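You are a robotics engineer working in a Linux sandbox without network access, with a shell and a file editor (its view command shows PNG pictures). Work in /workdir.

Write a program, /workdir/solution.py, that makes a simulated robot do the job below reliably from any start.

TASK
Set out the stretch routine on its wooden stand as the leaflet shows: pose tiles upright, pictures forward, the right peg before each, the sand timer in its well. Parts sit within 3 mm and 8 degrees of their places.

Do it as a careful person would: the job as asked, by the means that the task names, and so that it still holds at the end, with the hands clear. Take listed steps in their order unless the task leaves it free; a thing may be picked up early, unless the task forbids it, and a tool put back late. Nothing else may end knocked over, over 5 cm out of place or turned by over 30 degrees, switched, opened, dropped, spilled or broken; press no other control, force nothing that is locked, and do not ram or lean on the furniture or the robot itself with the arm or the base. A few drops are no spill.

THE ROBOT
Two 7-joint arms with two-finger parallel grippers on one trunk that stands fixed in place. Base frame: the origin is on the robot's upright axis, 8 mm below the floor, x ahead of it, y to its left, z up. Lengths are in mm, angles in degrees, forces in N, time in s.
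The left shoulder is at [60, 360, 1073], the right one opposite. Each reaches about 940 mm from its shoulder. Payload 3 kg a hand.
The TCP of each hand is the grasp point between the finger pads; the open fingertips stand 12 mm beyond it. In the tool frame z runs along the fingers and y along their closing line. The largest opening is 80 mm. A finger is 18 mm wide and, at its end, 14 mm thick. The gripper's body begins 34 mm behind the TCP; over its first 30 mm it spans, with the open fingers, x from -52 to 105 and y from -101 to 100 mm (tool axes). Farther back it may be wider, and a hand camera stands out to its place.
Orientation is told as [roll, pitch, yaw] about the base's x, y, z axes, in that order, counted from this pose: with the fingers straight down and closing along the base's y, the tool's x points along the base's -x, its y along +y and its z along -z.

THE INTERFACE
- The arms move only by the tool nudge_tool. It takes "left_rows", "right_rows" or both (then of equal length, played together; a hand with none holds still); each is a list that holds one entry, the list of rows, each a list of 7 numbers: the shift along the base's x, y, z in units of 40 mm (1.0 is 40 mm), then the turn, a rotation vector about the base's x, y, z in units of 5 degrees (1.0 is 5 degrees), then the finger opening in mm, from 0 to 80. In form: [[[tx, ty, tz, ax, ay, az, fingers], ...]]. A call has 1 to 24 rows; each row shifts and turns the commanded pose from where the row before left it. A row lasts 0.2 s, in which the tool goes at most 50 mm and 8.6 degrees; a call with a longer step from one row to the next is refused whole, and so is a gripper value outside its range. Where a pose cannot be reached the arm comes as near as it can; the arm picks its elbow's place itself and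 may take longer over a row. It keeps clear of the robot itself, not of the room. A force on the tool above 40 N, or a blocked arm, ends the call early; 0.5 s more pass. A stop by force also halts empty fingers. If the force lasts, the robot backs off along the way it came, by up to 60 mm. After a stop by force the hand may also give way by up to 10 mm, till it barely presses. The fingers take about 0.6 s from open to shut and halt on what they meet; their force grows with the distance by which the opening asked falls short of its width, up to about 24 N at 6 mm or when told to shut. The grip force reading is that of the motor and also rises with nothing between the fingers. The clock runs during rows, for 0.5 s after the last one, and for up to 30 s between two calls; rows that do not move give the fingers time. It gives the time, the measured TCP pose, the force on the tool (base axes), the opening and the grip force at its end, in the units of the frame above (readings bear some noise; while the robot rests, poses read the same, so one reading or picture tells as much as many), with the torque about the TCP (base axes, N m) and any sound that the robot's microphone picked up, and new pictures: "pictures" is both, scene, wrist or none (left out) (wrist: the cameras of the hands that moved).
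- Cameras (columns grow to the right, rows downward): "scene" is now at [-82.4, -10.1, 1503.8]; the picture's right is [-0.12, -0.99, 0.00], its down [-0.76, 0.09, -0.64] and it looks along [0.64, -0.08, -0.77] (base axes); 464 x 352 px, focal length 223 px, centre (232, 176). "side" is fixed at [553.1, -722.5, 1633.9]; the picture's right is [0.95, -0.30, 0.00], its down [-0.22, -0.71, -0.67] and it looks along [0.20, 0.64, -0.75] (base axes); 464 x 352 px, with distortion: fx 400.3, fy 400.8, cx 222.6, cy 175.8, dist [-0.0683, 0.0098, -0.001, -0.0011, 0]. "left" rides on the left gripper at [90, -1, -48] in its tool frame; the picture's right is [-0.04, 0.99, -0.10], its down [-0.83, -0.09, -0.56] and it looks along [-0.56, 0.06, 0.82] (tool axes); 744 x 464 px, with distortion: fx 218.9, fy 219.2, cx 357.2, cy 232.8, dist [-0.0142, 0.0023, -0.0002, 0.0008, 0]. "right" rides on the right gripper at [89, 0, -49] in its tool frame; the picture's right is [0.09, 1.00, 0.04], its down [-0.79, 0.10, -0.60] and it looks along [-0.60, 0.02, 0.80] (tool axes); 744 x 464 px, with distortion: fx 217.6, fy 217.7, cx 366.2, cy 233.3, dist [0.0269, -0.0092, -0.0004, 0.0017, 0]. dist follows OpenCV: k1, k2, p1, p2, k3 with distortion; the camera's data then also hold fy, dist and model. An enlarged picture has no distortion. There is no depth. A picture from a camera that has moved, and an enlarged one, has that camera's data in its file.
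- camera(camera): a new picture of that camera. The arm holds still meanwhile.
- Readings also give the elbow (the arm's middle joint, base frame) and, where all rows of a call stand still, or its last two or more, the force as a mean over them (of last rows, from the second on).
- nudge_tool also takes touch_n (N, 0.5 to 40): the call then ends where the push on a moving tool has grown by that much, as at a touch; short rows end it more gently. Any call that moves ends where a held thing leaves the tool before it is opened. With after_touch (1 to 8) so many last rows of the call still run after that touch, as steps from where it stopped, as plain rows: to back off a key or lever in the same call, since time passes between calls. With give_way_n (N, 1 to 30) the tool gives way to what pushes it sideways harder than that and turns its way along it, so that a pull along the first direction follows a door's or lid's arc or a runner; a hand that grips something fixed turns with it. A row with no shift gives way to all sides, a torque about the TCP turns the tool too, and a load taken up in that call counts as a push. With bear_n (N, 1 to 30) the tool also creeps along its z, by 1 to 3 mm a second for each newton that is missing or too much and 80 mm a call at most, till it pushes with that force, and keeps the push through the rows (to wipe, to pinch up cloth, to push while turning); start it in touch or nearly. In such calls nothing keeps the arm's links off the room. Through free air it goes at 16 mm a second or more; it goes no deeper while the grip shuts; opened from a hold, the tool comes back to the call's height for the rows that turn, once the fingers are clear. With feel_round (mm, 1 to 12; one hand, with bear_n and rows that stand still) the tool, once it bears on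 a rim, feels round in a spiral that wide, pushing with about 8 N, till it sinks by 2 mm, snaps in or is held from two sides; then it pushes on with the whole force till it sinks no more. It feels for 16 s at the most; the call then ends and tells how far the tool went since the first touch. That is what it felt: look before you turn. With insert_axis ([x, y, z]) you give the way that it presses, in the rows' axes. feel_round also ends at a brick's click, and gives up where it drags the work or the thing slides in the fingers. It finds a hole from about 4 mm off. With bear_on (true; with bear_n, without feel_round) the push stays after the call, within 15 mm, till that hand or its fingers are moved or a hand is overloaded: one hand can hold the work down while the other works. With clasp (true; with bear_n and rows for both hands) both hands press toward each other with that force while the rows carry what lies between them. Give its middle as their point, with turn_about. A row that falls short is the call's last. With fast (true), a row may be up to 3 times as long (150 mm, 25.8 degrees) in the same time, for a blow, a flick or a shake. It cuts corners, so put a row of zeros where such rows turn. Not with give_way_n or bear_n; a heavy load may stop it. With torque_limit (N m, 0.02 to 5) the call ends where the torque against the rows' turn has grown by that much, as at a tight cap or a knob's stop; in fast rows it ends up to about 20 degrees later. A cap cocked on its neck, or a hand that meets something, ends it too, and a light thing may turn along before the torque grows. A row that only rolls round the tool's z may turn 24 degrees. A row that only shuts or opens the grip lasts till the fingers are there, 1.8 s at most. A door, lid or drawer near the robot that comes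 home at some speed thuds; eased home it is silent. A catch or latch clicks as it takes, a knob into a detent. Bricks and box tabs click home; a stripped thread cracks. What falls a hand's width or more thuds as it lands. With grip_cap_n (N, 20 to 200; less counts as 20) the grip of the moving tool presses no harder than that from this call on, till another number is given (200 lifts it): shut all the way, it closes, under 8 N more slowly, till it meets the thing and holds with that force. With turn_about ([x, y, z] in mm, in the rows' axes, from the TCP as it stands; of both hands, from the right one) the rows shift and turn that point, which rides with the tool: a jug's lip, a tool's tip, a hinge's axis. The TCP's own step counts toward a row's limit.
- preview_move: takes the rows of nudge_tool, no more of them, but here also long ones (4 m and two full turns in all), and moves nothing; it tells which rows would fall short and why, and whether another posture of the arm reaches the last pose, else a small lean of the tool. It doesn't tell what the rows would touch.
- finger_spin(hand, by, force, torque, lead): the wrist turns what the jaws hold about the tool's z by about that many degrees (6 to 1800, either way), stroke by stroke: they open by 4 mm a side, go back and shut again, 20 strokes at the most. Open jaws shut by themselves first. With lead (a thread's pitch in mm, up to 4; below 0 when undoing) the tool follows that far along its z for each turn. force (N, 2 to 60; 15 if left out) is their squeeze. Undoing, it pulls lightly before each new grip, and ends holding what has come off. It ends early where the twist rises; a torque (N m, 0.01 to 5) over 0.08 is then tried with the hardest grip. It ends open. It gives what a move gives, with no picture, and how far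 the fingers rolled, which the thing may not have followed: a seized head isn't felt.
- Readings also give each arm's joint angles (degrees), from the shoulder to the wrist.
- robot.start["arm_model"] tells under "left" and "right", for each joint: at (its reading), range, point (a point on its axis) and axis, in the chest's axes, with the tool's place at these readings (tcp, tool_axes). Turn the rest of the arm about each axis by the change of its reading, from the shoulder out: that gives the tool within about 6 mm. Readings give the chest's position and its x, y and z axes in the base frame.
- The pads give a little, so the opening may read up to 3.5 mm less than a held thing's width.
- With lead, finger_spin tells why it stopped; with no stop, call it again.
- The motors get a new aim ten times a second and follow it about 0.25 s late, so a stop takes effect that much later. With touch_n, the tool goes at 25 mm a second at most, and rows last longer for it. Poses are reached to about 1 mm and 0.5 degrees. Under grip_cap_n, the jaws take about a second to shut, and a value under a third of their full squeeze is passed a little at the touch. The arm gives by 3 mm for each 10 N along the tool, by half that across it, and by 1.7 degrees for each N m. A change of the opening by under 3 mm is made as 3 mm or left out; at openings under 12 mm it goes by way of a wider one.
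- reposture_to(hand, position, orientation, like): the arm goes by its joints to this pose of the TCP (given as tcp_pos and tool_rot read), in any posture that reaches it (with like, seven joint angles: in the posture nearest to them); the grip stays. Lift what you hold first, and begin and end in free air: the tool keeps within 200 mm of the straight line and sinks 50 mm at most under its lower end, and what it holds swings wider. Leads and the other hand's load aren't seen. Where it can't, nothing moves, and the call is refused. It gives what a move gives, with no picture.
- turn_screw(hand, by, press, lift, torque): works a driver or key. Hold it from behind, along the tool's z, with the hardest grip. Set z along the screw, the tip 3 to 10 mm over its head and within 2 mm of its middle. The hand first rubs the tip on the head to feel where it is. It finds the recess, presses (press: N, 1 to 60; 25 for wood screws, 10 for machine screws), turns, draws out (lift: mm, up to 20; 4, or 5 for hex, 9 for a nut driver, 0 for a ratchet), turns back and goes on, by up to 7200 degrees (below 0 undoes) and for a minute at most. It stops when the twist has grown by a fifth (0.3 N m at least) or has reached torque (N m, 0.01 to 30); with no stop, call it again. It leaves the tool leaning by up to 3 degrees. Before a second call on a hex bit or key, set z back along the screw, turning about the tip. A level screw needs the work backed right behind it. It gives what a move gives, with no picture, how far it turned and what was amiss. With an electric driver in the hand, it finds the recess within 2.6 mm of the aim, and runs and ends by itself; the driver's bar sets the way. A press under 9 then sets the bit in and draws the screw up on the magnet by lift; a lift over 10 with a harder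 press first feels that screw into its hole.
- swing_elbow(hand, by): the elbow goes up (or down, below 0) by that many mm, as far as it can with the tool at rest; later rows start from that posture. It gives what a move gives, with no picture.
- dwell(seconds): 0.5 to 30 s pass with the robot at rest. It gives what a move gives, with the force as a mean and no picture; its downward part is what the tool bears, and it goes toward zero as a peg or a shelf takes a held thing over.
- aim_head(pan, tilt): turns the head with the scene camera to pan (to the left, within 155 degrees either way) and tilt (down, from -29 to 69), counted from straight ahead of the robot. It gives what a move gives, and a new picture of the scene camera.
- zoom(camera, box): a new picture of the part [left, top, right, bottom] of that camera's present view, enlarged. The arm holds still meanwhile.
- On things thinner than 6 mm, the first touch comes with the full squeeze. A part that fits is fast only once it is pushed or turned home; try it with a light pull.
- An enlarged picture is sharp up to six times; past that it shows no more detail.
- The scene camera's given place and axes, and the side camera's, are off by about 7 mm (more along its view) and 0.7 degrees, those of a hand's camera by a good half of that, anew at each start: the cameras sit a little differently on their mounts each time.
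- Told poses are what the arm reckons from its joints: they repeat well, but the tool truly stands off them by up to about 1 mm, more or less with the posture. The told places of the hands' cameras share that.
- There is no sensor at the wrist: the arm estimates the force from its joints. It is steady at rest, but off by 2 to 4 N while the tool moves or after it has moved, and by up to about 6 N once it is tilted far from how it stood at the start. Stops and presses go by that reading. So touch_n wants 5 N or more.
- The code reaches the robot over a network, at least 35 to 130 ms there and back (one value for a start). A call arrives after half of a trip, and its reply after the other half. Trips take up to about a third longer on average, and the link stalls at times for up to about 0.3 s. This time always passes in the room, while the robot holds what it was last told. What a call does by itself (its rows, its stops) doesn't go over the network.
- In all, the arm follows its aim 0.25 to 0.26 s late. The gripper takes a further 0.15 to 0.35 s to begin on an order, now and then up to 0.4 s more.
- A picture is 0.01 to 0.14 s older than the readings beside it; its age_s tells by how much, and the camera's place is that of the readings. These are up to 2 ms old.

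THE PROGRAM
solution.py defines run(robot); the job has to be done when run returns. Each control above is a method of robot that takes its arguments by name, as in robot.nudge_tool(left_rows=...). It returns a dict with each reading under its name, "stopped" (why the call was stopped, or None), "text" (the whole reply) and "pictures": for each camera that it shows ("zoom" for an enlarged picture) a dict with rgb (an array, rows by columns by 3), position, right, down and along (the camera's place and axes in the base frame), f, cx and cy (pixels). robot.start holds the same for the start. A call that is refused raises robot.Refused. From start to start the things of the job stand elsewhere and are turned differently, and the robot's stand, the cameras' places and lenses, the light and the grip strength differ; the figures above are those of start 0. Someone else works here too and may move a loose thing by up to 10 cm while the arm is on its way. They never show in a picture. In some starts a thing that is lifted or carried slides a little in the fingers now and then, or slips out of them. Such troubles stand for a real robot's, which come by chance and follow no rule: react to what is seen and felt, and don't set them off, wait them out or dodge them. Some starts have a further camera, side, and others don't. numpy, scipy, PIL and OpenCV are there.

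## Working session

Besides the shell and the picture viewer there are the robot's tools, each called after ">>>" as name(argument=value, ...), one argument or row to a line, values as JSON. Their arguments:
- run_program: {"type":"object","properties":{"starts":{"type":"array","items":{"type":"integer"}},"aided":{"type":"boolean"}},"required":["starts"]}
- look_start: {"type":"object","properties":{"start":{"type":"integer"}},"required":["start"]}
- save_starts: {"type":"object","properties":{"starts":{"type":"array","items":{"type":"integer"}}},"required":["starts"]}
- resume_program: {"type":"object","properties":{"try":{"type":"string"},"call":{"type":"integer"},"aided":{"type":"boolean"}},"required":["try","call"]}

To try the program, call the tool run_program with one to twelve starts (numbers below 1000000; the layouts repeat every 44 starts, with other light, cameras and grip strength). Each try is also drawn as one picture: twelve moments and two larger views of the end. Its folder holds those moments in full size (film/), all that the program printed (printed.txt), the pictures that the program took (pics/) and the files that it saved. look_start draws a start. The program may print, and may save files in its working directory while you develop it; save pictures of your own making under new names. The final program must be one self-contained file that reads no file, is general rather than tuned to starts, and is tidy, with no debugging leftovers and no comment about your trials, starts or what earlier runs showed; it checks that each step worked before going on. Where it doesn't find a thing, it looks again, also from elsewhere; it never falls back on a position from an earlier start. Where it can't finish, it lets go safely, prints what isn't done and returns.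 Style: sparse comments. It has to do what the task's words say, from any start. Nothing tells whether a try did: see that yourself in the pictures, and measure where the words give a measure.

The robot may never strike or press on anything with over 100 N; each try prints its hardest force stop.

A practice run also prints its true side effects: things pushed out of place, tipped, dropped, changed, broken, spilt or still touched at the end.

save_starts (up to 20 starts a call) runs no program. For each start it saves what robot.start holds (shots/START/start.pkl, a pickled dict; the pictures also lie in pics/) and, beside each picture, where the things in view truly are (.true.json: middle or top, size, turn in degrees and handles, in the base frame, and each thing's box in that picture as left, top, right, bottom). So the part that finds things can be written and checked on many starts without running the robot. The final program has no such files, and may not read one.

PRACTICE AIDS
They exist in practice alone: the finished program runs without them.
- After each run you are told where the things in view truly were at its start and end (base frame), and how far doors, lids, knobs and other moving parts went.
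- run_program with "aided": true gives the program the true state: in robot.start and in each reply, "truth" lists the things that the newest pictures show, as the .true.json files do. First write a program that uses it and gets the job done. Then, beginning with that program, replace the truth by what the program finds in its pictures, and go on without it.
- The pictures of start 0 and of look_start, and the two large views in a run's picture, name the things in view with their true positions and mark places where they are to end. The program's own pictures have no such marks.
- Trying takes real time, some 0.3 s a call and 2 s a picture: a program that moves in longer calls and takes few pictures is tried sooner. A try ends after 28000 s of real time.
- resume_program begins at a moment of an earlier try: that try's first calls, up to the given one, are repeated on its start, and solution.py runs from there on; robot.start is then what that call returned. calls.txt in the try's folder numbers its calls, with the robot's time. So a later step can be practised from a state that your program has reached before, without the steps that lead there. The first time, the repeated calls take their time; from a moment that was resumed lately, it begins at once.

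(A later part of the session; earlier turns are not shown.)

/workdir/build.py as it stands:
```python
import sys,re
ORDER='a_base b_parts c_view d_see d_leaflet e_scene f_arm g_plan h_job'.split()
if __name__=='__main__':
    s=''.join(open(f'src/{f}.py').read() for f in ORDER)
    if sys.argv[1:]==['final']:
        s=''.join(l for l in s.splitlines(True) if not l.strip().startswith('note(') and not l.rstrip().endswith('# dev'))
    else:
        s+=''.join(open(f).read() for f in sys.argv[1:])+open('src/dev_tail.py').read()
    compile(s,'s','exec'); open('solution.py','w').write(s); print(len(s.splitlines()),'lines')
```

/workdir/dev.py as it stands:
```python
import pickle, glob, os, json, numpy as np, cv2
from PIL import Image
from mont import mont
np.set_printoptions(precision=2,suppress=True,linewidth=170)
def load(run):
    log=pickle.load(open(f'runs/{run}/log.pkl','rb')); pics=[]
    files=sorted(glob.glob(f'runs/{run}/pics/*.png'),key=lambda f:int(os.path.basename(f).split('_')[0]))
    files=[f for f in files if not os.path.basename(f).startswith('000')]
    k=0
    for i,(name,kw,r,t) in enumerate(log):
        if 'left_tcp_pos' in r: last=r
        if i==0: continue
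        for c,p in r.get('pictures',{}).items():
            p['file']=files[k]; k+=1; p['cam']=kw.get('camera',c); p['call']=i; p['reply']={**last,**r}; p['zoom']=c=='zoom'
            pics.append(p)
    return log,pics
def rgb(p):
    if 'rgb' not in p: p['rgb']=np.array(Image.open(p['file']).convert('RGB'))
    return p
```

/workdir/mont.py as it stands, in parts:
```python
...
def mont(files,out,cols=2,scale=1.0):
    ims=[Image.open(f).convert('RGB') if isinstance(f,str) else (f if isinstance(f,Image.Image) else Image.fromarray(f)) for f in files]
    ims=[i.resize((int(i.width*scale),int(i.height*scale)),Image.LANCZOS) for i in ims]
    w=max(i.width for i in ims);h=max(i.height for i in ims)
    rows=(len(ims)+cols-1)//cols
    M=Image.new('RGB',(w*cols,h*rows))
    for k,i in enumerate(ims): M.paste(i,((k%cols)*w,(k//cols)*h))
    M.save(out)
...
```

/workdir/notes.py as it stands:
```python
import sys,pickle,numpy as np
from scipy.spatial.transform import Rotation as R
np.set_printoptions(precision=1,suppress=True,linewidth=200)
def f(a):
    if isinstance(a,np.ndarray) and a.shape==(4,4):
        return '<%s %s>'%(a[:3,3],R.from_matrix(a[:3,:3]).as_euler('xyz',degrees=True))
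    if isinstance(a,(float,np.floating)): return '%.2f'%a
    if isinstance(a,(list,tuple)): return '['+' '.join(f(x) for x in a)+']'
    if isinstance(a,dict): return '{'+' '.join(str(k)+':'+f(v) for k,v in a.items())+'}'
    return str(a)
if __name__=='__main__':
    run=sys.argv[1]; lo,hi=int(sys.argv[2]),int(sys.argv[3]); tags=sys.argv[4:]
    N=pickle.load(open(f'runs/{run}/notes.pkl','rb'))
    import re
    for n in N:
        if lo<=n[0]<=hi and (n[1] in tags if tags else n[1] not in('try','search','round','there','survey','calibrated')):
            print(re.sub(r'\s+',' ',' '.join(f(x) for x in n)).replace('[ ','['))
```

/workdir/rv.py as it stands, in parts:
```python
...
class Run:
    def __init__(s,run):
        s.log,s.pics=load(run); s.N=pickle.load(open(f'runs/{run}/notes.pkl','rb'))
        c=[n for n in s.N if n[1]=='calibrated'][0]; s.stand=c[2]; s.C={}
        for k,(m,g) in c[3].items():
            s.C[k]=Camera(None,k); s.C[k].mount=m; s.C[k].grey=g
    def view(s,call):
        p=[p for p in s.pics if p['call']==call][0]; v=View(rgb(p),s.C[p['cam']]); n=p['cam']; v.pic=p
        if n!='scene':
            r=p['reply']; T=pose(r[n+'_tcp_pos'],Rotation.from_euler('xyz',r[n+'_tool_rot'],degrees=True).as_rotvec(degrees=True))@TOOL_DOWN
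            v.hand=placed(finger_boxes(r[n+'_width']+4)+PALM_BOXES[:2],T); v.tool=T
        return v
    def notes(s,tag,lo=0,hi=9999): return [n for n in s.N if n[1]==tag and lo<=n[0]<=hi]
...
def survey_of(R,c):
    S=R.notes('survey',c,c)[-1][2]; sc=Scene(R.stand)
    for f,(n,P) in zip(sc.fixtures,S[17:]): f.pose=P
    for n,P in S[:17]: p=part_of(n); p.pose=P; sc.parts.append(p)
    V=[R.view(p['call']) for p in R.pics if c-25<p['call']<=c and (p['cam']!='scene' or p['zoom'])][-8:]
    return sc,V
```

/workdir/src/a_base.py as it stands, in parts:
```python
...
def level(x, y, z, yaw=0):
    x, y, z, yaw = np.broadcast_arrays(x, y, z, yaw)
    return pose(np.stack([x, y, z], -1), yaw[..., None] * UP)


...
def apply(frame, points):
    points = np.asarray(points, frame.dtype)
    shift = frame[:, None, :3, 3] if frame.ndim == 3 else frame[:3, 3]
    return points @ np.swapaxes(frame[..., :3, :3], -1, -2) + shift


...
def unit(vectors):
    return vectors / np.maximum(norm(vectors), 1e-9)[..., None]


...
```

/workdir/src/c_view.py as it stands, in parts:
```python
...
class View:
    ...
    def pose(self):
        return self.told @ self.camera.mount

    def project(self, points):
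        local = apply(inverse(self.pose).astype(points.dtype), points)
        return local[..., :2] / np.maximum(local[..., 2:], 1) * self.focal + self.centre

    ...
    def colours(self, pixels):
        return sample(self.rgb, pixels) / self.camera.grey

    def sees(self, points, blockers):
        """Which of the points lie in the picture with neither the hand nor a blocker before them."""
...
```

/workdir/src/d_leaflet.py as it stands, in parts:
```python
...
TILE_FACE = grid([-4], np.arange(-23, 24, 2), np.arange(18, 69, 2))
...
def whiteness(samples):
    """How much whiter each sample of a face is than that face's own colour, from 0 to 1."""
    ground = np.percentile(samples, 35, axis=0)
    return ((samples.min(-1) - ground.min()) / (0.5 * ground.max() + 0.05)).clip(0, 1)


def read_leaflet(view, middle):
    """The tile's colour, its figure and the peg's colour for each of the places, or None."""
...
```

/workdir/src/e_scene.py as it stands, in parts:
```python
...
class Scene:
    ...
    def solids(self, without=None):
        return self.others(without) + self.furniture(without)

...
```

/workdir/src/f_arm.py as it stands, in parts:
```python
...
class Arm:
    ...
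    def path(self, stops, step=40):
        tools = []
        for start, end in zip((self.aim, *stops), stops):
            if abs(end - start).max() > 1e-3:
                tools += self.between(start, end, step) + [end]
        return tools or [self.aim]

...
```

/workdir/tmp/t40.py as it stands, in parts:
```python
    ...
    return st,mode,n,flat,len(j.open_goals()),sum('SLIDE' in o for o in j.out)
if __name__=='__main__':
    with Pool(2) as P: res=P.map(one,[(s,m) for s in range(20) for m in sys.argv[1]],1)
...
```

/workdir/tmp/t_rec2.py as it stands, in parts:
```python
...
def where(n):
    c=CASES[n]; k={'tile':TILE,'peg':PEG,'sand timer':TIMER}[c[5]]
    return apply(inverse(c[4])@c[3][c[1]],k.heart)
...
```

>>> run_program(
  starts=[20,21,22,23,24,25,26,27,28,29,30,31],
)

```text
start 20: the program ran to its end; ended at 717 s after 470 calls; force stops 0; side effects: none; picture: runs/018_start20/film.png
truly, at the start (base frame, mm): cobra pose tile middle [618.0, -269.0, 856.0], turned -91.0 degrees; left twist pose tile middle [689.0, 234.0, 856.0], turned -91.0 degrees; right twist pose tile middle [742.0, -271.0, 856.0], turned -91.0 degrees; half plank pose tile middle [565.0, 236.0, 856.0], turned -91.0 degrees; child pose tile middle [680.0, -270.0, 856.0], turned -91.0 degrees; down dog pose tile middle [751.0, 233.0, 856.0], turned -91.0 degrees; tall kneeling pose tile middle [627.0, 235.0, 856.0], turned -91.0 degrees; side bend pose tile middle [556.0, -268.0, 856.0], turned -91.0 degrees; breath peg middle [550.0, 89.0, 838.0], turned -91.0 degrees; breath peg middle [569.0, 2.0, 834.0], turned 21.0 degrees; breath peg middle [547.0, -121.0, 838.0], turned -91.0 degrees; breath peg middle [557.0, 157.0, 834.0], turned 164.0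 degrees; breath peg middle [547.0, -79.0, 838.0], turned -91.0 degrees; breath peg middle [546.0, -163.0, 838.0], turned -91.0 degrees; breath peg middle [571.0, 44.0, 834.0], turned 141.0 degrees; breath peg middle [548.0, -37.0, 838.0], turned -91.0 degrees
truly, at the end (base frame, mm): cobra pose tile middle [758.0, 126.0, 889.0], turned -91.0 degrees; left twist pose tile middle [757.0, 51.0, 889.0], turned -91.0 degrees; right twist pose tile middle [755.0, -22.0, 889.0], turned -92.0 degrees; half plank pose tile middle [754.0, -96.0, 889.0], turned -92.0 degrees; child pose tile middle [695.0, 126.0, 861.0], turned -91.0 degrees; down dog pose tile middle [693.0, 52.0, 861.0], turned -92.0 degrees; tall kneeling pose tile middle [692.0, -21.0, 861.0], turned -91.0 degrees; side bend pose tile middle [690.0, -95.0, 861.0], turned -92.0 degrees; breath peg middle [661.0, 54.0, 844.0], turned -91.0 degrees; breath peg middle [660.0, -21.0, 844.0], turned -159.0 degrees; breath peg middle [724.0, 52.0, 872.0], turned -92.0 degrees; breath peg middle [662.0, 128.0, 844.0], turned -119.0 degrees; breath peg middle [722.0, -96.0, 872.0], turned -90.0 degrees; breath peg middle [726.0, 126.0, 872.0], turned -93.0 degrees; breath peg middle [723.0, -22.0, 872.0], turned -30.0 degrees; breath peg middle [658.0, -94.0, 844.0], turned -75.0 degrees
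truly, parts that move: clear key slides from 0 (shut) to 2 (open) mm: -0 at the start, -0 to -0 on the way, -0 at the end; middle bench drawer slides from 0 (shut) to 360 (open) mm: 0 at the start, 0 to 0 on the way, 0 at the end
real 1004 in calls 793 cpu 70

start 21: the program ran to its end; ended at 809 s after 515 calls; force stops 0; side effects: none; picture: runs/018_start21/film.png
truly, at the start (base frame, mm): cobra pose tile middle [665.0, -352.0, 848.0], turned -93.0 degrees; left twist pose tile middle [750.0, 148.0, 848.0], turned -93.0 degrees; right twist pose tile middle [789.0, -358.0, 848.0], turned -93.0 degrees; half plank pose tile middle [626.0, 154.0, 848.0], turned -93.0 degrees; child pose tile middle [727.0, -355.0, 848.0], turned -93.0 degrees; down dog pose tile middle [812.0, 146.0, 848.0], turned -93.0 degrees; tall kneeling pose tile middle [688.0, 151.0, 848.0], turned -93.0 degrees; side bend pose tile middle [603.0, -349.0, 848.0], turned -93.0 degrees; breath peg middle [608.0, 8.0, 830.0], turned -93.0 degrees; breath peg middle [604.0, -76.0, 830.0], turned -93.0 degrees; breath peg middle [598.0, -202.0, 830.0], turned -93.0 degrees; breath peg middle [602.0, 72.0, 830.0], turned -129.0 degrees; breath peg middle [600.0, -160.0, 830.0], turned -93.0 degrees; breath peg middle [596.0, -244.0, 830.0], turned -93.0 degrees; breath peg middle [606.0, -34.0, 830.0], turned -93.0 degrees; breath peg middle [602.0, -118.0, 830.0], turned -93.0 degrees
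truly, at the end (base frame, mm): cobra pose tile middle [816.0, 38.0, 881.0], turned -92.0 degrees; left twist pose tile middle [813.0, -36.0, 881.0], turned -93.0 degrees; right twist pose tile middle [810.0, -109.0, 881.0], turned -93.0 degrees; half plank pose tile middle [806.0, -183.0, 881.0], turned -92.0 degrees; child pose tile middle [752.0, 42.0, 853.0], turned -92.0 degrees; down dog pose tile middle [749.0, -32.0, 853.0], turned -92.0 degrees; tall kneeling pose tile middle [746.0, -106.0, 853.0], turned -93.0 degrees; side bend pose tile middle [742.0, -180.0, 853.0], turned -92.0 degrees; breath peg middle [784.0, 40.0, 864.0], turned -96.0 degrees; breath peg middle [781.0, -34.0, 864.0], turned -92.0 degrees; breath peg middle [713.0, -105.0, 836.0], turned -93.0 degrees; breath peg middle [774.0, -181.0, 864.0], turned -134.0 degrees; breath peg middle [720.0, 43.0, 836.0], turned -93.0 degrees; breath peg middle [717.0, -31.0, 836.0], turned -93.0 degrees; breath peg middle [777.0, -108.0, 864.0], turned -93.0 degrees; breath peg middle [710.0, -179.0, 836.0], turned -62.0 degrees
the white sand timer does not seem to be where it was
real 1026 in calls 893 cpu 76

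start 22: the program ran to its end; ended at 1150 s after 695 calls; force stops 0; side effects: none; picture: runs/018_start22/film.png
truly, at the start (base frame, mm): cobra pose tile middle [651.0, -153.0, 851.0], turned -87.0 degrees; left twist pose tile middle [687.0, 353.0, 851.0], turned -87.0 degrees; right twist pose tile middle [775.0, -147.0, 851.0], turned -87.0 degrees; half plank pose tile middle [563.0, 347.0, 851.0], turned -87.0 degrees; child pose tile middle [713.0, -150.0, 851.0], turned -87.0 degrees; down dog pose tile middle [749.0, 356.0, 851.0], turned -87.0 degrees; tall kneeling pose tile middle [625.0, 350.0, 851.0], turned -87.0 degrees; side bend pose tile middle [589.0, -157.0, 851.0], turned -87.0 degrees; breath peg middle [559.0, 199.0, 833.0], turned -87.0 degrees; breath peg middle [563.0, 115.0, 833.0], turned -87.0 degrees; breath peg middle [570.0, -10.0, 833.0], turned -87.0 degrees; breath peg middle [557.0, 241.0, 833.0], turned -87.0 degrees; breath peg middle [568.0, 32.0, 833.0], turned -87.0 degrees; breath peg middle [558.0, -125.0, 829.0], turned 130.0 degrees; breath peg middle [561.0, 157.0, 833.0], turned -87.0 degrees; breath peg middle [565.0, 74.0, 833.0], turned -87.0 degrees
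truly, at the end (base frame, mm): cobra pose tile middle [763.0, 249.0, 884.0], turned -87.0 degrees; left twist pose tile middle [767.0, 176.0, 884.0], turned -87.0 degrees; right twist pose tile middle [772.0, 102.0, 884.0], turned -87.0 degrees; half plank pose tile middle [775.0, 29.0, 884.0], turned -87.0 degrees; child pose tile middle [700.0, 247.0, 856.0], turned -87.0 degrees; down dog pose tile middle [703.0, 172.0, 856.0], turned -87.0 degrees; tall kneeling pose tile middle [707.0, 99.0, 856.0], turned -88.0 degrees; side bend pose tile middle [711.0, 25.0, 856.0], turned -86.0 degrees; breath peg middle [671.0, 171.0, 839.0], turned -83.0 degrees; breath peg middle [739.0, 101.0, 867.0], turned -86.0 degrees; breath peg middle [735.0, 175.0, 867.0], turned -87.0 degrees; breath peg middle [668.0, 245.0, 839.0], turned 52.0 degrees; breath peg middle [743.0, 26.0, 867.0], turned -92.0 degrees; breath peg middle [732.0, 248.0, 867.0], turned 133.0 degrees; breath peg middle [675.0, 98.0, 839.0], turned -67.0 degrees; breath peg middle [679.0, 24.0, 839.0], turned -78.0 degrees
the white sand timer does not seem to be where it was
the teal tile has slipped out of the fingers
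the black peg has slipped out of the fingers
the black peg does not seem to be where it was
the right arm did not get there: out of reach
real 1407 in calls 1107 cpu 180

start 23: the program ran to its end; ended at 1036 s after 604 calls; force stops 0; side effects: none; picture: runs/018_start23/film.png
truly, at the start (base frame, mm): cobra pose tile middle [763.0, 267.0, 850.0], turned -84.0 degrees; left twist pose tile middle [824.0, 274.0, 850.0], turned -84.0 degrees; right twist pose tile middle [615.0, 257.0, 847.0], turned 94.0 degrees; half plank pose tile middle [815.0, -234.0, 850.0], turned 96.0 degrees; child pose tile middle [753.0, -241.0, 850.0], turned -84.0 degrees; down dog pose tile middle [877.0, -228.0, 850.0], turned -84.0 degrees; tall kneeling pose tile middle [692.0, -247.0, 850.0], turned 96.0 degrees; side bend pose tile middle [701.0, 261.0, 850.0], turned 96.0 degrees; breath peg middle [651.0, 23.0, 832.0], turned -13.0 degrees; breath peg middle [643.0, 107.0, 832.0], turned 4.0 degrees; breath peg middle [647.0, 65.0, 832.0], turned -33.0 degrees; breath peg middle [664.0, -102.0, 832.0], turned 112.0 degrees; breath peg middle [660.0, -60.0, 832.0], turned 162.0 degrees; breath peg middle [638.0, 149.0, 832.0], turned 22.0 degrees; breath peg middle [686.0, -140.0, 832.0], turned -162.0 degrees; breath peg middle [656.0, -19.0, 832.0], turned -144.0 degrees
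truly, at the end (base frame, mm): cobra pose tile middle [845.0, 167.0, 883.0], turned -84.0 degrees; left twist pose tile middle [852.0, 95.0, 883.0], turned -84.0 degrees; right twist pose tile middle [860.0, 21.0, 883.0], turned -84.0 degrees; half plank pose tile middle [867.0, -53.0, 883.0], turned -84.0 degrees; child pose tile middle [780.0, 161.0, 855.0], turned -85.0 degrees; down dog pose tile middle [789.0, 87.0, 855.0], turned -84.0 degrees; tall kneeling pose tile middle [796.0, 15.0, 855.0], turned -84.0 degrees; side bend pose tile middle [803.0, -60.0, 855.0], turned -84.0 degrees; breath peg middle [756.0, 85.0, 838.0], turned -6.0 degrees; breath peg middle [828.0, 18.0, 866.0], turned 5.0 degrees; breath peg middle [820.0, 91.0, 866.0], turned -35.0 degrees; breath peg middle [748.0, 158.0, 838.0], turned 124.0 degrees; breath peg middle [835.0, -56.0, 866.0], turned 175.0 degrees; breath peg middle [772.0, -63.0, 838.0], turned 37.0 degrees; breath peg middle [764.0, 11.0, 838.0], turned -174.0 degrees; breath peg middle [812.0, 164.0, 866.0], turned -142.0 degrees
the white peg does not seem to be where it was
real 1308 in calls 1163 cpu 105

start 24: the program ran to its end; ended at 1271 s after 747 calls; force stops 0; side effects: none; picture: runs/018_start24/film.png
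truly, at the start (base frame, mm): cobra pose tile middle [886.0, 83.0, 853.0], turned 83.0 degrees; left twist pose tile middle [644.0, -397.0, 853.0], turned -97.0 degrees; right twist pose tile middle [829.0, -418.0, 853.0], turned 83.0 degrees; half plank pose tile middle [824.0, 90.0, 853.0], turned -97.0 degrees; child pose tile middle [706.0, -404.0, 853.0], turned 83.0 degrees; down dog pose tile middle [767.0, -411.0, 853.0], turned 83.0 degrees; tall kneeling pose tile middle [701.0, 104.0, 853.0], turned 83.0 degrees; side bend pose tile middle [763.0, 97.0, 853.0], turned 83.0 degrees; breath peg middle [663.0, -124.0, 835.0], turned -125.0 degrees; breath peg middle [673.0, -41.0, 835.0], turned -26.0 degrees; breath peg middle [649.0, -250.0, 835.0], turned -97.0 degrees; breath peg middle [709.0, 29.0, 831.0], turned 97.0 degrees; breath peg middle [654.0, -208.0, 835.0], turned 118.0 degrees; breath peg middle [644.0, -291.0, 835.0], turned 161.0 degrees; breath peg middle [668.0, -83.0, 835.0], turned -32.0 degrees; breath peg middle [658.0, -166.0, 835.0], turned 119.0 degrees
truly, at the end (base frame, mm): cobra pose tile middle [882.0, -25.0, 886.0], turned -96.0 degrees; left twist pose tile middle [874.0, -98.0, 886.0], turned -97.0 degrees; right twist pose tile middle [866.0, -171.0, 886.0], turned -96.0 degrees; half plank pose tile middle [857.0, -245.0, 886.0], turned -97.0 degrees; child pose tile middle [819.0, -18.0, 858.0], turned -97.0 degrees; down dog pose tile middle [811.0, -91.0, 858.0], turned -96.0 degrees; tall kneeling pose tile middle [802.0, -164.0, 858.0], turned -96.0 degrees; side bend pose tile middle [794.0, -238.0, 858.0], turned -97.0 degrees; breath peg middle [851.0, -21.0, 869.0], turned -118.0 degrees; breath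 peg middle [843.0, -94.0, 869.0], turned -25.0 degrees; breath peg middle [771.0, -160.0, 841.0], turned -68.0 degrees; breath peg middle [825.0, -242.0, 869.0], turned 94.0 degrees; breath peg middle [787.0, -14.0, 841.0], turned 115.0 degrees; breath peg middle [763.0, -234.0, 841.0], turned 173.0 degrees; breath peg middle [834.0, -168.0, 869.0], turned -31.0 degrees; breath peg middle [779.0, -88.0, 841.0], turned 109.0 degrees
the orange tile has slipped out of the fingers
the white sand timer does not seem to be where it was
the pink tile has slipped out of the fingers
real 1671 in calls 1290 cpu 225

start 25: the program ran to its end; ended at 1034 s after 643 calls; force stops 0; side effects: none; picture: runs/018_start25/film.png
truly, at the start (base frame, mm): cobra pose tile middle [842.0, 122.0, 850.0], turned 83.0 degrees; left twist pose tile middle [844.0, -386.0, 850.0], turned 83.0 degrees; right twist pose tile middle [904.0, 115.0, 850.0], turned 83.0 degrees; half plank pose tile middle [780.0, 129.0, 850.0], turned 85.0 degrees; child pose tile middle [719.0, 137.0, 850.0], turned -97.0 degrees; down dog pose tile middle [659.0, -364.0, 850.0], turned 83.0 degrees; tall kneeling pose tile middle [782.0, -378.0, 850.0], turned 83.0 degrees; side bend pose tile middle [720.0, -371.0, 850.0], turned 83.0 degrees; breath peg middle [669.0, -175.0, 832.0], turned 23.0 degrees; breath peg middle [679.0, -91.0, 832.0], turned -97.0 degrees; breath peg middle [664.0, -216.0, 832.0], turned -87.0 degrees; breath peg middle [695.0, 79.0, 828.0], turned -82.0 degrees; breath peg middle [689.0, -8.0, 832.0], turned 28.0 degrees; breath peg middle [659.0, -258.0, 832.0], turned -60.0 degrees; breath peg middle [684.0, -50.0, 832.0], turned 26.0 degrees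; breath peg middle [674.0, -133.0, 832.0], turned -97.0 degrees
truly, at the end (base frame, mm): cobra pose tile middle [899.0, 7.0, 883.0], turned -97.0 degrees; left twist pose tile middle [891.0, -66.0, 883.0], turned -96.0 degrees; right twist pose tile middle [882.0, -139.0, 883.0], turned -97.0 degrees; half plank pose tile middle [873.0, -212.0, 883.0], turned -97.0 degrees; child pose tile middle [836.0, 15.0, 855.0], turned -97.0 degrees; down dog pose tile middle [828.0, -58.0, 855.0], turned -97.0 degrees; tall kneeling pose tile middle [819.0, -131.0, 855.0], turned -97.0 degrees; side bend pose tile middle [809.0, -205.0, 855.0], turned -97.0 degrees; breath peg middle [795.0, -54.0, 838.0], turned 9.0 degrees; breath peg middle [859.0, -62.0, 866.0], turned -98.0 degrees; breath peg middle [787.0, -128.0, 838.0], turned -73.0 degrees; breath peg middle [841.0, -209.0, 866.0], turned -85.0 degrees; breath peg middle [804.0, 19.0, 838.0], turned 27.0 degrees; breath peg middle [778.0, -201.0, 838.0], turned -44.0 degrees; breath peg middle [850.0, -136.0, 866.0], turned 26.0 degrees; breath peg middle [868.0, 12.0, 866.0], turned -111.0 degrees
real 1248 in calls 1173 cpu 41

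start 26: the program ran to its end; ended at 917 s after 592 calls; force stops 0; side effects: none; picture: runs/018_start26/film.png
truly, at the start (base frame, mm): cobra pose tile middle [683.0, -312.0, 855.0], turned -90.0 degrees; left twist pose tile middle [749.0, 192.0, 855.0], turned -90.0 degrees; right twist pose tile middle [807.0, -313.0, 855.0], turned -90.0 degrees; half plank pose tile middle [625.0, 193.0, 855.0], turned -90.0 degrees; child pose tile middle [745.0, -312.0, 855.0], turned -90.0 degrees; down dog pose tile middle [811.0, 191.0, 855.0], turned -90.0 degrees; tall kneeling pose tile middle [687.0, 192.0, 855.0], turned -90.0 degrees; side bend pose tile middle [621.0, -311.0, 855.0], turned -90.0 degrees; breath peg middle [657.0, 76.0, 822.0], turned 84.0 degrees; breath peg middle [611.0, -38.0, 837.0], turned -90.0 degrees; breath peg middle [610.0, -164.0, 837.0], turned -90.0 degrees; breath peg middle [640.0, 122.0, 833.0], turned -136.0 degrees; breath peg middle [649.0, -111.0, 822.0], turned -91.0 degrees; breath peg middle [610.0, -206.0, 837.0], turned -90.0 degrees; breath peg middle [612.0, 4.0, 837.0], turned -90.0 degrees; breath peg middle [611.0, -80.0, 837.0], turned -90.0 degrees
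truly, at the end (base frame, mm): cobra pose tile middle [819.0, 84.0, 888.0], turned -90.0 degrees; left twist pose tile middle [819.0, 10.0, 888.0], turned -91.0 degrees; right twist pose tile middle [818.0, -63.0, 888.0], turned -90.0 degrees; half plank pose tile middle [818.0, -137.0, 888.0], turned -90.0 degrees; child pose tile middle [756.0, 84.0, 860.0], turned -90.0 degrees; down dog pose tile middle [755.0, 11.0, 860.0], turned -90.0 degrees; tall kneeling pose tile middle [755.0, -63.0, 860.0], turned -91.0 degrees; side bend pose tile middle [754.0, -137.0, 860.0], turned -90.0 degrees; breath peg middle [722.0, -136.0, 843.0], turned 165.0 degrees; breath peg middle [787.0, 10.0, 871.0], turned -92.0 degrees; breath peg middle [787.0, -63.0, 871.0], turned -90.0 degrees; breath peg middle [786.0, -137.0, 871.0], turned -133.0 degrees; breath peg middle [723.0, 85.0, 843.0], turned -127.0 degrees; breath peg middle [723.0, 11.0, 843.0], turned -92.0 degrees; breath peg middle [722.0, -63.0, 843.0], turned -89.0 degrees; breath peg middle [788.0, 85.0, 871.0], turned -90.0 degrees
real 1225 in calls 1029 cpu 69

start 27: the program ran to its end; ended at 905 s after 560 calls; force stops 0; side effects: none; picture: runs/018_start27/film.png
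truly, at the start (base frame, mm): cobra pose tile middle [743.0, -223.0, 853.0], turned -87.0 degrees; left twist pose tile middle [779.0, 283.0, 853.0], turned -87.0 degrees; right twist pose tile middle [867.0, -217.0, 853.0], turned -87.0 degrees; half plank pose tile middle [655.0, 277.0, 853.0], turned -87.0 degrees; child pose tile middle [805.0, -220.0, 853.0], turned -87.0 degrees; down dog pose tile middle [841.0, 287.0, 853.0], turned -87.0 degrees; tall kneeling pose tile middle [717.0, 280.0, 853.0], turned -87.0 degrees; side bend pose tile middle [682.0, -227.0, 853.0], turned -87.0 degrees; breath peg middle [651.0, 129.0, 835.0], turned -87.0 degrees; breath peg middle [655.0, 45.0, 835.0], turned -87.0 degrees; breath peg middle [662.0, -80.0, 835.0], turned -87.0 degrees; breath peg middle [680.0, 165.0, 831.0], turned 159.0 degrees; breath peg middle [660.0, -39.0, 835.0], turned -87.0 degrees; breath peg middle [706.0, -149.0, 821.0], turned -77.0 degrees; breath peg middle [653.0, 87.0, 835.0], turned -87.0 degrees; breath peg middle [657.0, 3.0, 835.0], turned -87.0 degrees
truly, at the end (base frame, mm): cobra pose tile middle [855.0, 180.0, 886.0], turned -88.0 degrees; left twist pose tile middle [859.0, 106.0, 886.0], turned -86.0 degrees; right twist pose tile middle [863.0, 32.0, 886.0], turned -87.0 degrees; half plank pose tile middle [867.0, -41.0, 886.0], turned -87.0 degrees; child pose tile middle [791.0, 176.0, 858.0], turned -87.0 degrees; down dog pose tile middle [795.0, 103.0, 858.0], turned -86.0 degrees; tall kneeling pose tile middle [799.0, 29.0, 858.0], turned -86.0 degrees; side bend pose tile middle [803.0, -45.0, 858.0], turned -87.0 degrees; breath peg middle [763.0, 101.0, 841.0], turned -87.0 degrees; breath peg middle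 [827.0, 104.0, 869.0], turned -85.0 degrees; breath peg middle [767.0, 27.0, 841.0], turned -87.0 degrees; breath peg middle [759.0, 175.0, 841.0], turned 143.0 degrees; breath peg middle [835.0, -43.0, 869.0], turned -85.0 degrees; breath peg middle [771.0, -46.0, 841.0], turned -86.0 degrees; breath peg middle [831.0, 31.0, 869.0], turned -85.0 degrees; breath peg middle [823.0, 178.0, 869.0], turned -85.0 degrees
real 1196 in calls 977 cpu 86

start 28: the program ran to its end; ended at 864 s after 520 calls; force stops 0; side effects: none; picture: runs/018_start28/film.png
truly, at the start (base frame, mm): cobra pose tile middle [608.0, -171.0, 839.0], turned 89.0 degrees; left twist pose tile middle [806.0, 329.0, 839.0], turned 88.0 degrees; right twist pose tile middle [682.0, 332.0, 839.0], turned -91.0 degrees; half plank pose tile middle [670.0, -172.0, 839.0], turned -91.0 degrees; child pose tile middle [620.0, 333.0, 839.0], turned 89.0 degrees; down dog pose tile middle [732.0, -174.0, 839.0], turned -91.0 degrees; tall kneeling pose tile middle [744.0, 330.0, 839.0], turned -91.0 degrees; side bend pose tile middle [794.0, -175.0, 839.0], turned 89.0 degrees; breath peg middle [604.0, 187.0, 821.0], turned -91.0 degrees; breath peg middle [602.0, 103.0, 821.0], turned -91.0 degrees; breath peg middle [599.0, -23.0, 821.0], turned -91.0 degrees; breath peg middle [599.0, 261.0, 817.0], turned 81.0 degrees; breath peg middle [600.0, 19.0, 821.0], turned -91.0 degrees; breath peg middle [576.0, -113.0, 817.0], turned -98.0 degrees; breath peg middle [603.0, 145.0, 821.0], turned 29.0 degrees; breath peg middle [601.0, 61.0, 821.0], turned -91.0 degrees
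truly, at the end (base frame, mm): cobra pose tile middle [812.0, 222.0, 872.0], turned -91.0 degrees; left twist pose tile middle [810.0, 148.0, 872.0], turned -91.0 degrees; right twist pose tile middle [809.0, 74.0, 872.0], turned -92.0 degrees; half plank pose tile middle [807.0, 0.0, 872.0], turned -91.0 degrees; child pose tile middle [748.0, 223.0, 844.0], turned -91.0 degrees; down dog pose tile middle [746.0, 149.0, 844.0], turned -92.0 degrees; tall kneeling pose tile middle [745.0, 75.0, 844.0], turned -91.0 degrees; side bend pose tile middle [743.0, 1.0, 844.0], turned -91.0 degrees; breath peg middle [711.0, 2.0, 827.0], turned -89.0 degrees; breath peg middle [713.0, 76.0, 827.0], turned -91.0 degrees; breath peg middle [779.0, 148.0, 855.0], turned -93.0 degrees; breath peg middle [716.0, 224.0, 827.0], turned 7.0 degrees; breath peg middle [775.0, 0.0, 855.0], turned -106.0 degrees; breath peg middle [780.0, 222.0, 855.0], turned -98.0 degrees; breath peg middle [777.0, 75.0, 855.0], turned 30.0 degrees; breath peg middle [714.0, 150.0, 827.0], turned -96.0 degrees
the grey tile has slipped out of the fingers
real 1126 in calls 911 cpu 100

start 29: the program ran to its end; ended at 1258 s after 752 calls; force stops 0; side effects: none; picture: runs/018_start29/film.png
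truly, at the start (base frame, mm): cobra pose tile middle [876.0, 128.0, 844.0], turned 88.0 degrees; left twist pose tile middle [814.0, 131.0, 844.0], turned 87.0 degrees; right twist pose tile middle [752.0, 134.0, 844.0], turned 87.0 degrees; half plank pose tile middle [690.0, 138.0, 844.0], turned 87.0 degrees; child pose tile middle [788.0, -372.0, 844.0], turned 87.0 degrees; down dog pose tile middle [850.0, -375.0, 844.0], turned 87.0 degrees; tall kneeling pose tile middle [664.0, -366.0, 844.0], turned 87.0 degrees; side bend pose tile middle [726.0, -369.0, 844.0], turned -93.0 degrees; breath peg middle [641.0, 37.0, 812.0], turned 87.0 degrees; breath peg middle [667.0, -93.0, 826.0], turned -93.0 degrees; breath peg middle [660.0, -218.0, 826.0], turned 96.0 degrees; breath peg middle [658.0, -260.0, 826.0], turned 45.0 degrees; breath peg middle [662.0, -176.0, 826.0], turned -93.0 degrees; breath peg middle [655.0, 81.0, 822.0], turned -160.0 degrees; breath peg middle [669.0, -51.0, 826.0], turned -6.0 degrees; breath peg middle [664.0, -134.0, 826.0], turned -87.0 degrees
truly, at the end (base frame, mm): cobra pose tile middle [879.0, 21.0, 877.0], turned -93.0 degrees; left twist pose tile middle [876.0, -53.0, 877.0], turned -93.0 degrees; right twist pose tile middle [872.0, -127.0, 877.0], turned -94.0 degrees; half plank pose tile middle [868.0, -200.0, 877.0], turned -93.0 degrees; child pose tile middle [816.0, 24.0, 849.0], turned 86.0 degrees; down dog pose tile middle [812.0, -50.0, 849.0], turned -93.0 degrees; tall kneeling pose tile middle [808.0, -123.0, 849.0], turned -93.0 degrees; side bend pose tile middle [804.0, -198.0, 849.0], turned -93.0 degrees; breath peg middle [772.0, -196.0, 832.0], turned 27.0 degrees; breath peg middle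 [840.0, -125.0, 860.0], turned -79.0 degrees; breath peg middle [776.0, -122.0, 832.0], turned 129.0 degrees; breath peg middle [783.0, 26.0, 832.0], turned 61.0 degrees; breath peg middle [836.0, -199.0, 860.0], turned -77.0 degrees; breath peg middle [848.0, 23.0, 860.0], turned -167.0 degrees; breath peg middle [844.0, -51.0, 860.0], turned -7.0 degrees; breath peg middle [780.0, -48.0, 832.0], turned -85.0 degrees
real 1494 in calls 1354 cpu 57

start 30: the program ran to its end; ended at 793 s after 518 calls; force stops 0; side effects: none; picture: runs/018_start30/film.png
truly, at the start (base frame, mm): cobra pose tile middle [795.0, 376.0, 839.0], turned 95.0 degrees; left twist pose tile middle [763.0, -130.0, 839.0], turned -87.0 degrees; right twist pose tile middle [671.0, 369.0, 839.0], turned 93.0 degrees; half plank pose tile middle [611.0, -143.0, 836.0], turned -74.0 degrees; child pose tile middle [733.0, 373.0, 839.0], turned -87.0 degrees; down dog pose tile middle [609.0, 365.0, 839.0], turned 93.0 degrees; tall kneeling pose tile middle [701.0, -134.0, 839.0], turned -87.0 degrees; side bend pose tile middle [825.0, -127.0, 839.0], turned -87.0 degrees; breath peg middle [618.0, 8.0, 821.0], turned 149.0 degrees; breath peg middle [611.0, 134.0, 821.0], turned -87.0 degrees; breath peg middle [606.0, 218.0, 821.0], turned -94.0 degrees; breath peg middle [630.0, 281.0, 817.0], turned -64.0 degrees; breath peg middle [638.0, -29.0, 821.0], turned 174.0 degrees; breath peg middle [613.0, 92.0, 821.0], turned -154.0 degrees; breath peg middle [608.0, 176.0, 821.0], turned -87.0 degrees; breath peg middle [616.0, 50.0, 821.0], turned 81.0 degrees
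truly, at the end (base frame, mm): cobra pose tile middle [810.0, 270.0, 872.0], turned -86.0 degrees; left twist pose tile middle [815.0, 197.0, 872.0], turned -86.0 degrees; right twist pose tile middle [819.0, 123.0, 872.0], turned -87.0 degrees; half plank pose tile middle [823.0, 48.0, 872.0], turned -87.0 degrees; child pose tile middle [746.0, 267.0, 844.0], turned -86.0 degrees; down dog pose tile middle [751.0, 192.0, 844.0], turned -87.0 degrees; tall kneeling pose tile middle [755.0, 119.0, 844.0], turned -86.0 degrees; side bend pose tile middle [759.0, 44.0, 844.0], turned -86.0 degrees; breath peg middle [727.0, 42.0, 827.0], turned 162.0 degrees; breath peg middle [787.0, 121.0, 855.0], turned -101.0 degrees; breath peg middle [723.0, 117.0, 827.0], turned -95.0 degrees; breath peg middle [715.0, 264.0, 827.0], turned -138.0 degrees; breath peg middle [791.0, 47.0, 855.0], turned 158.0 degrees; breath peg middle [719.0, 191.0, 827.0], turned -156.0 degrees; breath peg middle [783.0, 195.0, 855.0], turned -101.0 degrees; breath peg middle [778.0, 268.0, 855.0], turned 80.0 degrees
the white sand timer could not be lifted safely
real 1083 in calls 887 cpu 65

start 31: the program ran to its end; ended at 1252 s after 746 calls; force stops 0; side effects: none; picture: runs/018_start31/film.png
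truly, at the start (base frame, mm): cobra pose tile middle [732.0, -239.0, 841.0], turned -83.0 degrees; left twist pose tile middle [734.0, 269.0, 841.0], turned -83.0 degrees; right twist pose tile middle [855.0, -225.0, 841.0], turned -83.0 degrees; half plank pose tile middle [611.0, 254.0, 841.0], turned -83.0 degrees; child pose tile middle [793.0, -232.0, 841.0], turned -83.0 degrees; down dog pose tile middle [796.0, 276.0, 841.0], turned -83.0 degrees; tall kneeling pose tile middle [673.0, 261.0, 841.0], turned -83.0 degrees; side bend pose tile middle [670.0, -246.0, 841.0], turned -83.0 degrees; breath peg middle [589.0, 135.0, 819.0], turned -117.0 degrees; breath peg middle [626.0, 23.0, 823.0], turned -83.0 degrees; breath peg middle [641.0, -102.0, 823.0], turned -83.0 degrees; breath peg middle [619.0, 195.0, 819.0], turned -26.0 degrees; breath peg middle [636.0, -60.0, 823.0], turned -83.0 degrees; breath peg middle [646.0, -144.0, 823.0], turned -83.0 degrees; breath peg middle [621.0, 65.0, 823.0], turned -83.0 degrees; breath peg middle [667.0, -9.0, 809.0], turned -82.0 degrees
truly, at the end (base frame, mm): cobra pose tile middle [817.0, 170.0, 874.0], turned -84.0 degrees; left twist pose tile middle [826.0, 97.0, 874.0], turned -83.0 degrees; right twist pose tile middle [834.0, 24.0, 874.0], turned -83.0 degrees; half plank pose tile middle [843.0, -50.0, 874.0], turned -84.0 degrees; child pose tile middle [753.0, 163.0, 846.0], turned -83.0 degrees; down dog pose tile middle [762.0, 90.0, 846.0], turned -83.0 degrees; tall kneeling pose tile middle [771.0, 16.0, 846.0], turned -84.0 degrees; side bend pose tile middle [779.0, -57.0, 846.0], turned -84.0 degrees; breath peg middle [730.0, 86.0, 829.0], turned -118.0 degrees; breath peg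 middle [803.0, 20.0, 857.0], turned -83.0 degrees; breath peg middle [739.0, 13.0, 829.0], turned -84.0 degrees; breath peg middle [811.0, -53.0, 857.0], turned -16.0 degrees; breath peg middle [721.0, 159.0, 829.0], turned -71.0 degrees; breath peg middle [785.0, 167.0, 857.0], turned -83.0 degrees; breath peg middle [794.0, 93.0, 857.0], turned -73.0 degrees; breath peg middle [748.0, -61.0, 829.0], turned -21.0 degrees
the yellow tile has slipped out of the fingers
the red peg has slipped out of the fingers
the red peg has slipped out of the fingers
real 1476 in calls 1226 cpu 139
```

```bash
cd /workdir && export OMP_NUM_THREADS=1; grep -n dice solution.py | cut -c1-80; cat ends.py; python ends.py $(cd runs; ls -d 018*); python notes.py 018_start29 0 999 round | grep -i teal; python summ.py 018_start29 all | grep -E 'teal|survey' | cut -c1-200
```

```text
215:    indices, widths = [], []
227:        indices.append(index[width < within])
229:    return np.concatenate(indices), np.concatenate(widths)
580:    """The indices of the best points, with no more than a crowd of them clo
import sys
from rv import *
ims=[]
for run in sys.argv[1:]:
    R=Run(run); S=R.stand
    z=[p for p in R.pics if p['cam']=='scene' and p['zoom']][-2:]
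    row=[]
    for p,ys in zip(z,[(200,-10),(-10,-220)]):
        v=R.view(p['call'])
        Y,X=np.meshgrid(np.linspace(*ys,315),np.linspace(290,-20,300))
        P=np.stack([X,Y,np.full(X.shape,24.)],-1)
        row.append(sample(v.rgb,v.project(apply(S,P))).astype(np.uint8))
    im=np.ascontiguousarray(np.hstack(row)); cv2.putText(im,run,(5,15),0,.5,(255,255,0),1); ims.append(im)
mont(ims,'tmp/a.png',3,1)
51 round teal tile [0.1 -0.6 0. -0. ]
752 round teal tile [-0.2 -0.3 -0.2 -0.4]
 [survey 51 missing []]
316 teal tile c1.7 r w52 l20 ->stand g(-0,52.0) -0 ok
711 white sand timer c1.0 r w26 l30 ->stand g(0,25.7) 0 ok [survey 752 missing []]
```

View /workdir/tmp/a.png

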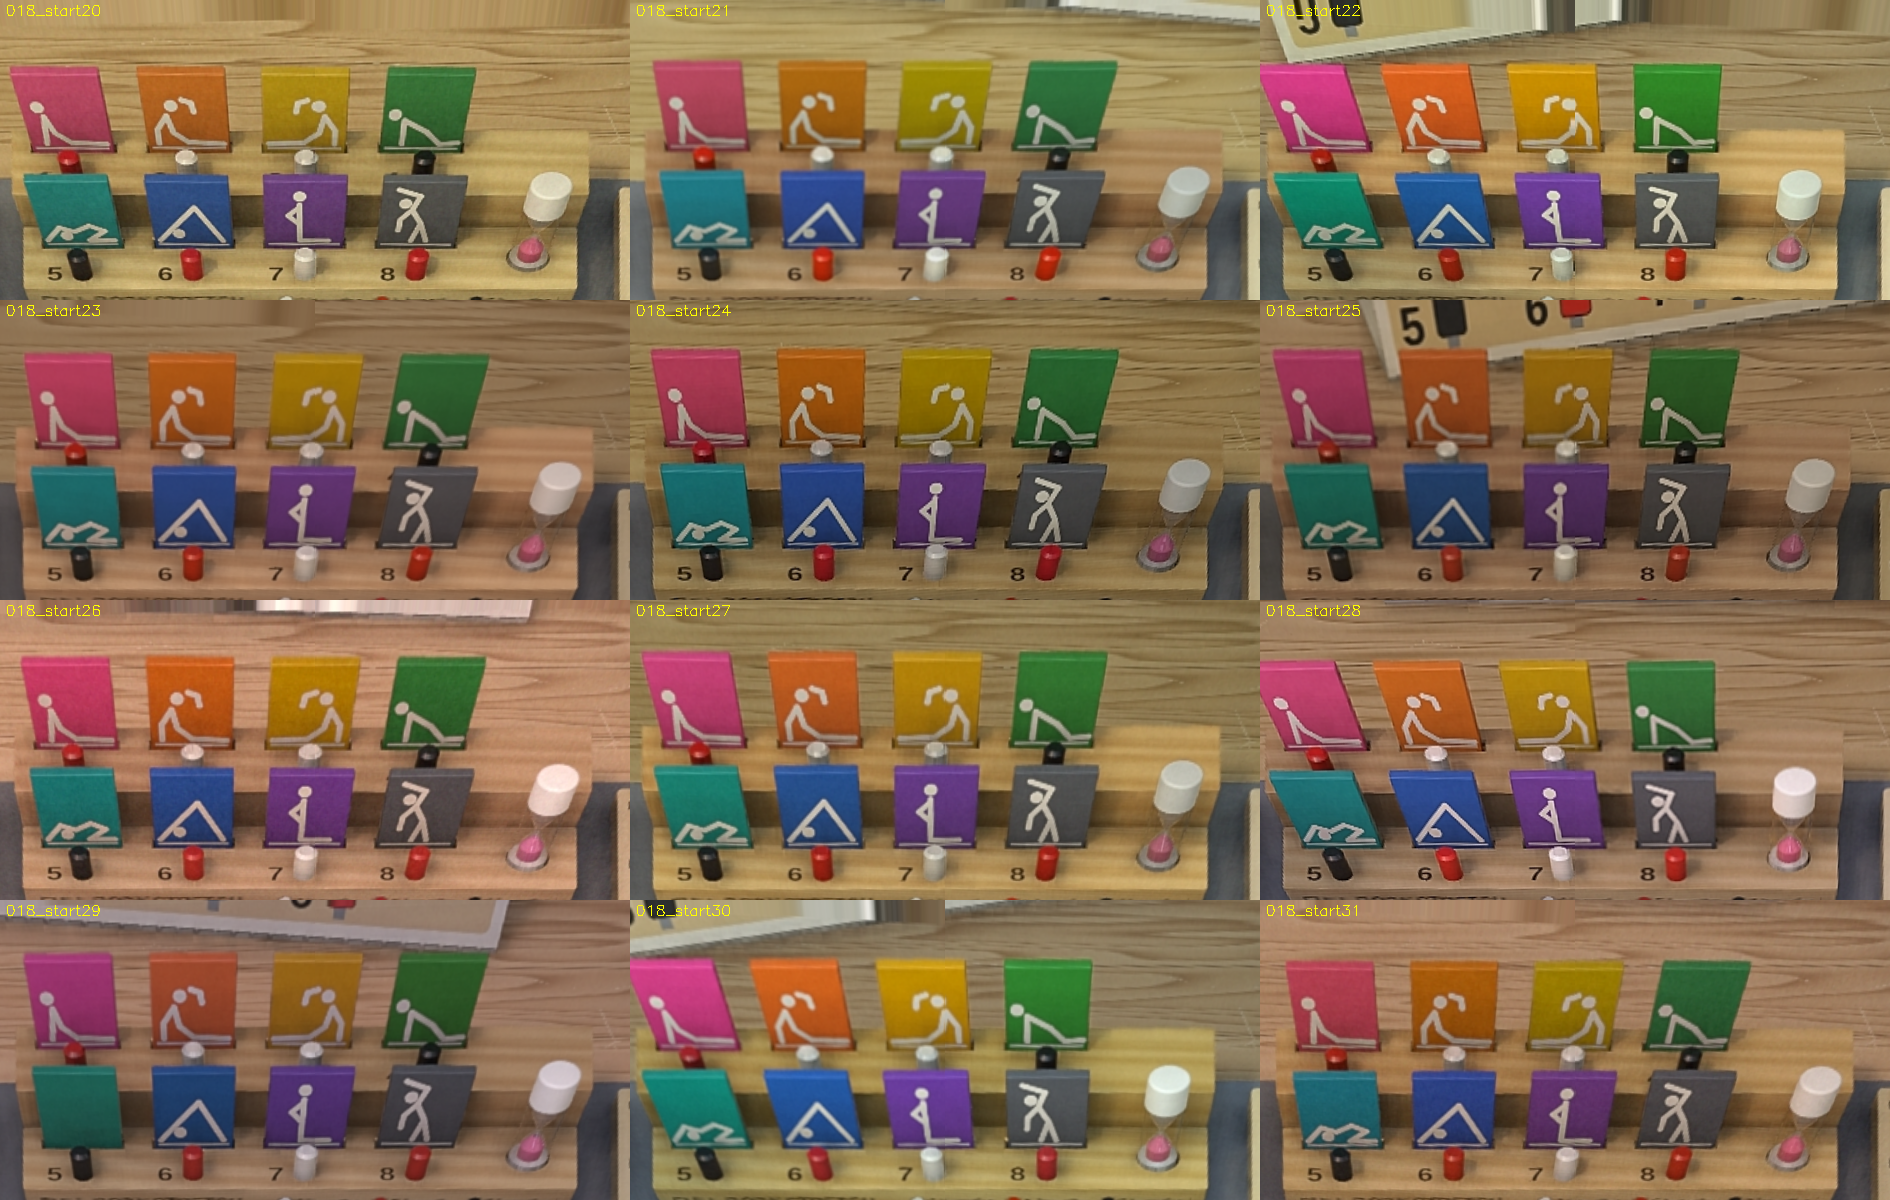

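```bash
cd /workdir && export OMP_NUM_THREADS=1; grep -n "def truth_off" -A14 data.py; grep -n "def mont" -A8 data.py; cat > tmp/t44.py <<'EOF'
import sys; sys.path.insert(0,'.')
from rv import *
def routine_of(R):
    c=R.notes('calibrated')[0][0]
    for p in R.pics:
        if p['call']>c and (p['zoom'] or p['cam']!='scene'):
            r=read_leaflet(R.view(p['call']),apply(R.stand,(350,0,130)))
            if r: return {a:f for a,f,_ in r}
def show(a): return cv2.resize(np.ascontiguousarray(a.reshape(24,26,-1).transpose(1,0,2)[::-1,::-1]*np.ones(3)).clip(0,255).astype(np.uint8),None,fx=5,fy=5,interpolation=cv2.INTER_NEAREST)
if __name__=='__main__':
    R=Run('018_start29'); F=routine_of(R); ims=[show(f*255) for f in F.values()]
    for c in (51,752):
        sc,V=survey_of(R,c); p=[p for p in sc.parts if p.colour=='teal'][0]
        for yaw in (0,180):
            fr=p.pose@level(0,0,0,yaw); pts=apply(fr,TILE_FACE); a=[];b=[]
            for v in V:
                seen=v.sees(pts,sc.solids(p)); f=unit(fr[:3,3]-v.pose[:3,3])@fr[:3,0]
                col=v.colours(v.project(pts)); w=np.zeros(len(pts))
                if seen.any(): w[seen]=whiteness(col[seen])
                a.append(show(col*130*(f>.15))); im=show(np.where(seen[:,None],w[:,None]*255,(90,0,0))*(f>.15)); cv2.putText(im,'%.2f'%f,(2,12),0,.4,(255,255,0)); b.append(im)
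            ims+=a+b
    ims=[np.pad(i,((2,2),(2,2),(0,0)),constant_values=255) for i in ims]
    mont(ims,'tmp/a.png',8,1)
EOF
python tmp/t44.py
```

```text
46:def truth_off(g,part,T,P=None):
47-    P=part.pose if P is None else P
48-    if part.kind.name=='tile':
49-        c=g['apply'](P,(0,0,36)); t=[t for t in T if t['name'].startswith(NAMES[part.colour])]
50-    elif part.kind.name=='peg':
51-        c=g['apply'](P,(0,0,17)); t=[t for t in T if 'peg' in t['name']]
52-    else: return None,None
53-    if not t: return None,None
54-    t=min(t,key=lambda t:np.linalg.norm(c-t['centre']))
55-    return c-t['centre'],t
56-def draw_part(g,v,part,P,blockers=[],size=260,col=(0,255,0)):
57-    px=v.project(g['apply'](P,part.kind.corners)); mid=(px.min(0)+px.max(0))/2; k=size/(np.ptp(px,axis=0).max()*1.5)
58-    A=np.array([[k,0,size/2-k*mid[0]],[0,k,size/2-k*mid[1]]])
59-    im=cv2.warpAffine((v.rgb/v.camera.grey*105).clip(0,255).astype(np.uint8),A,(size,size),flags=cv2.INTER_CUBIC)
60-    o=g['Outline'](part,P[None],v,blockers)
```

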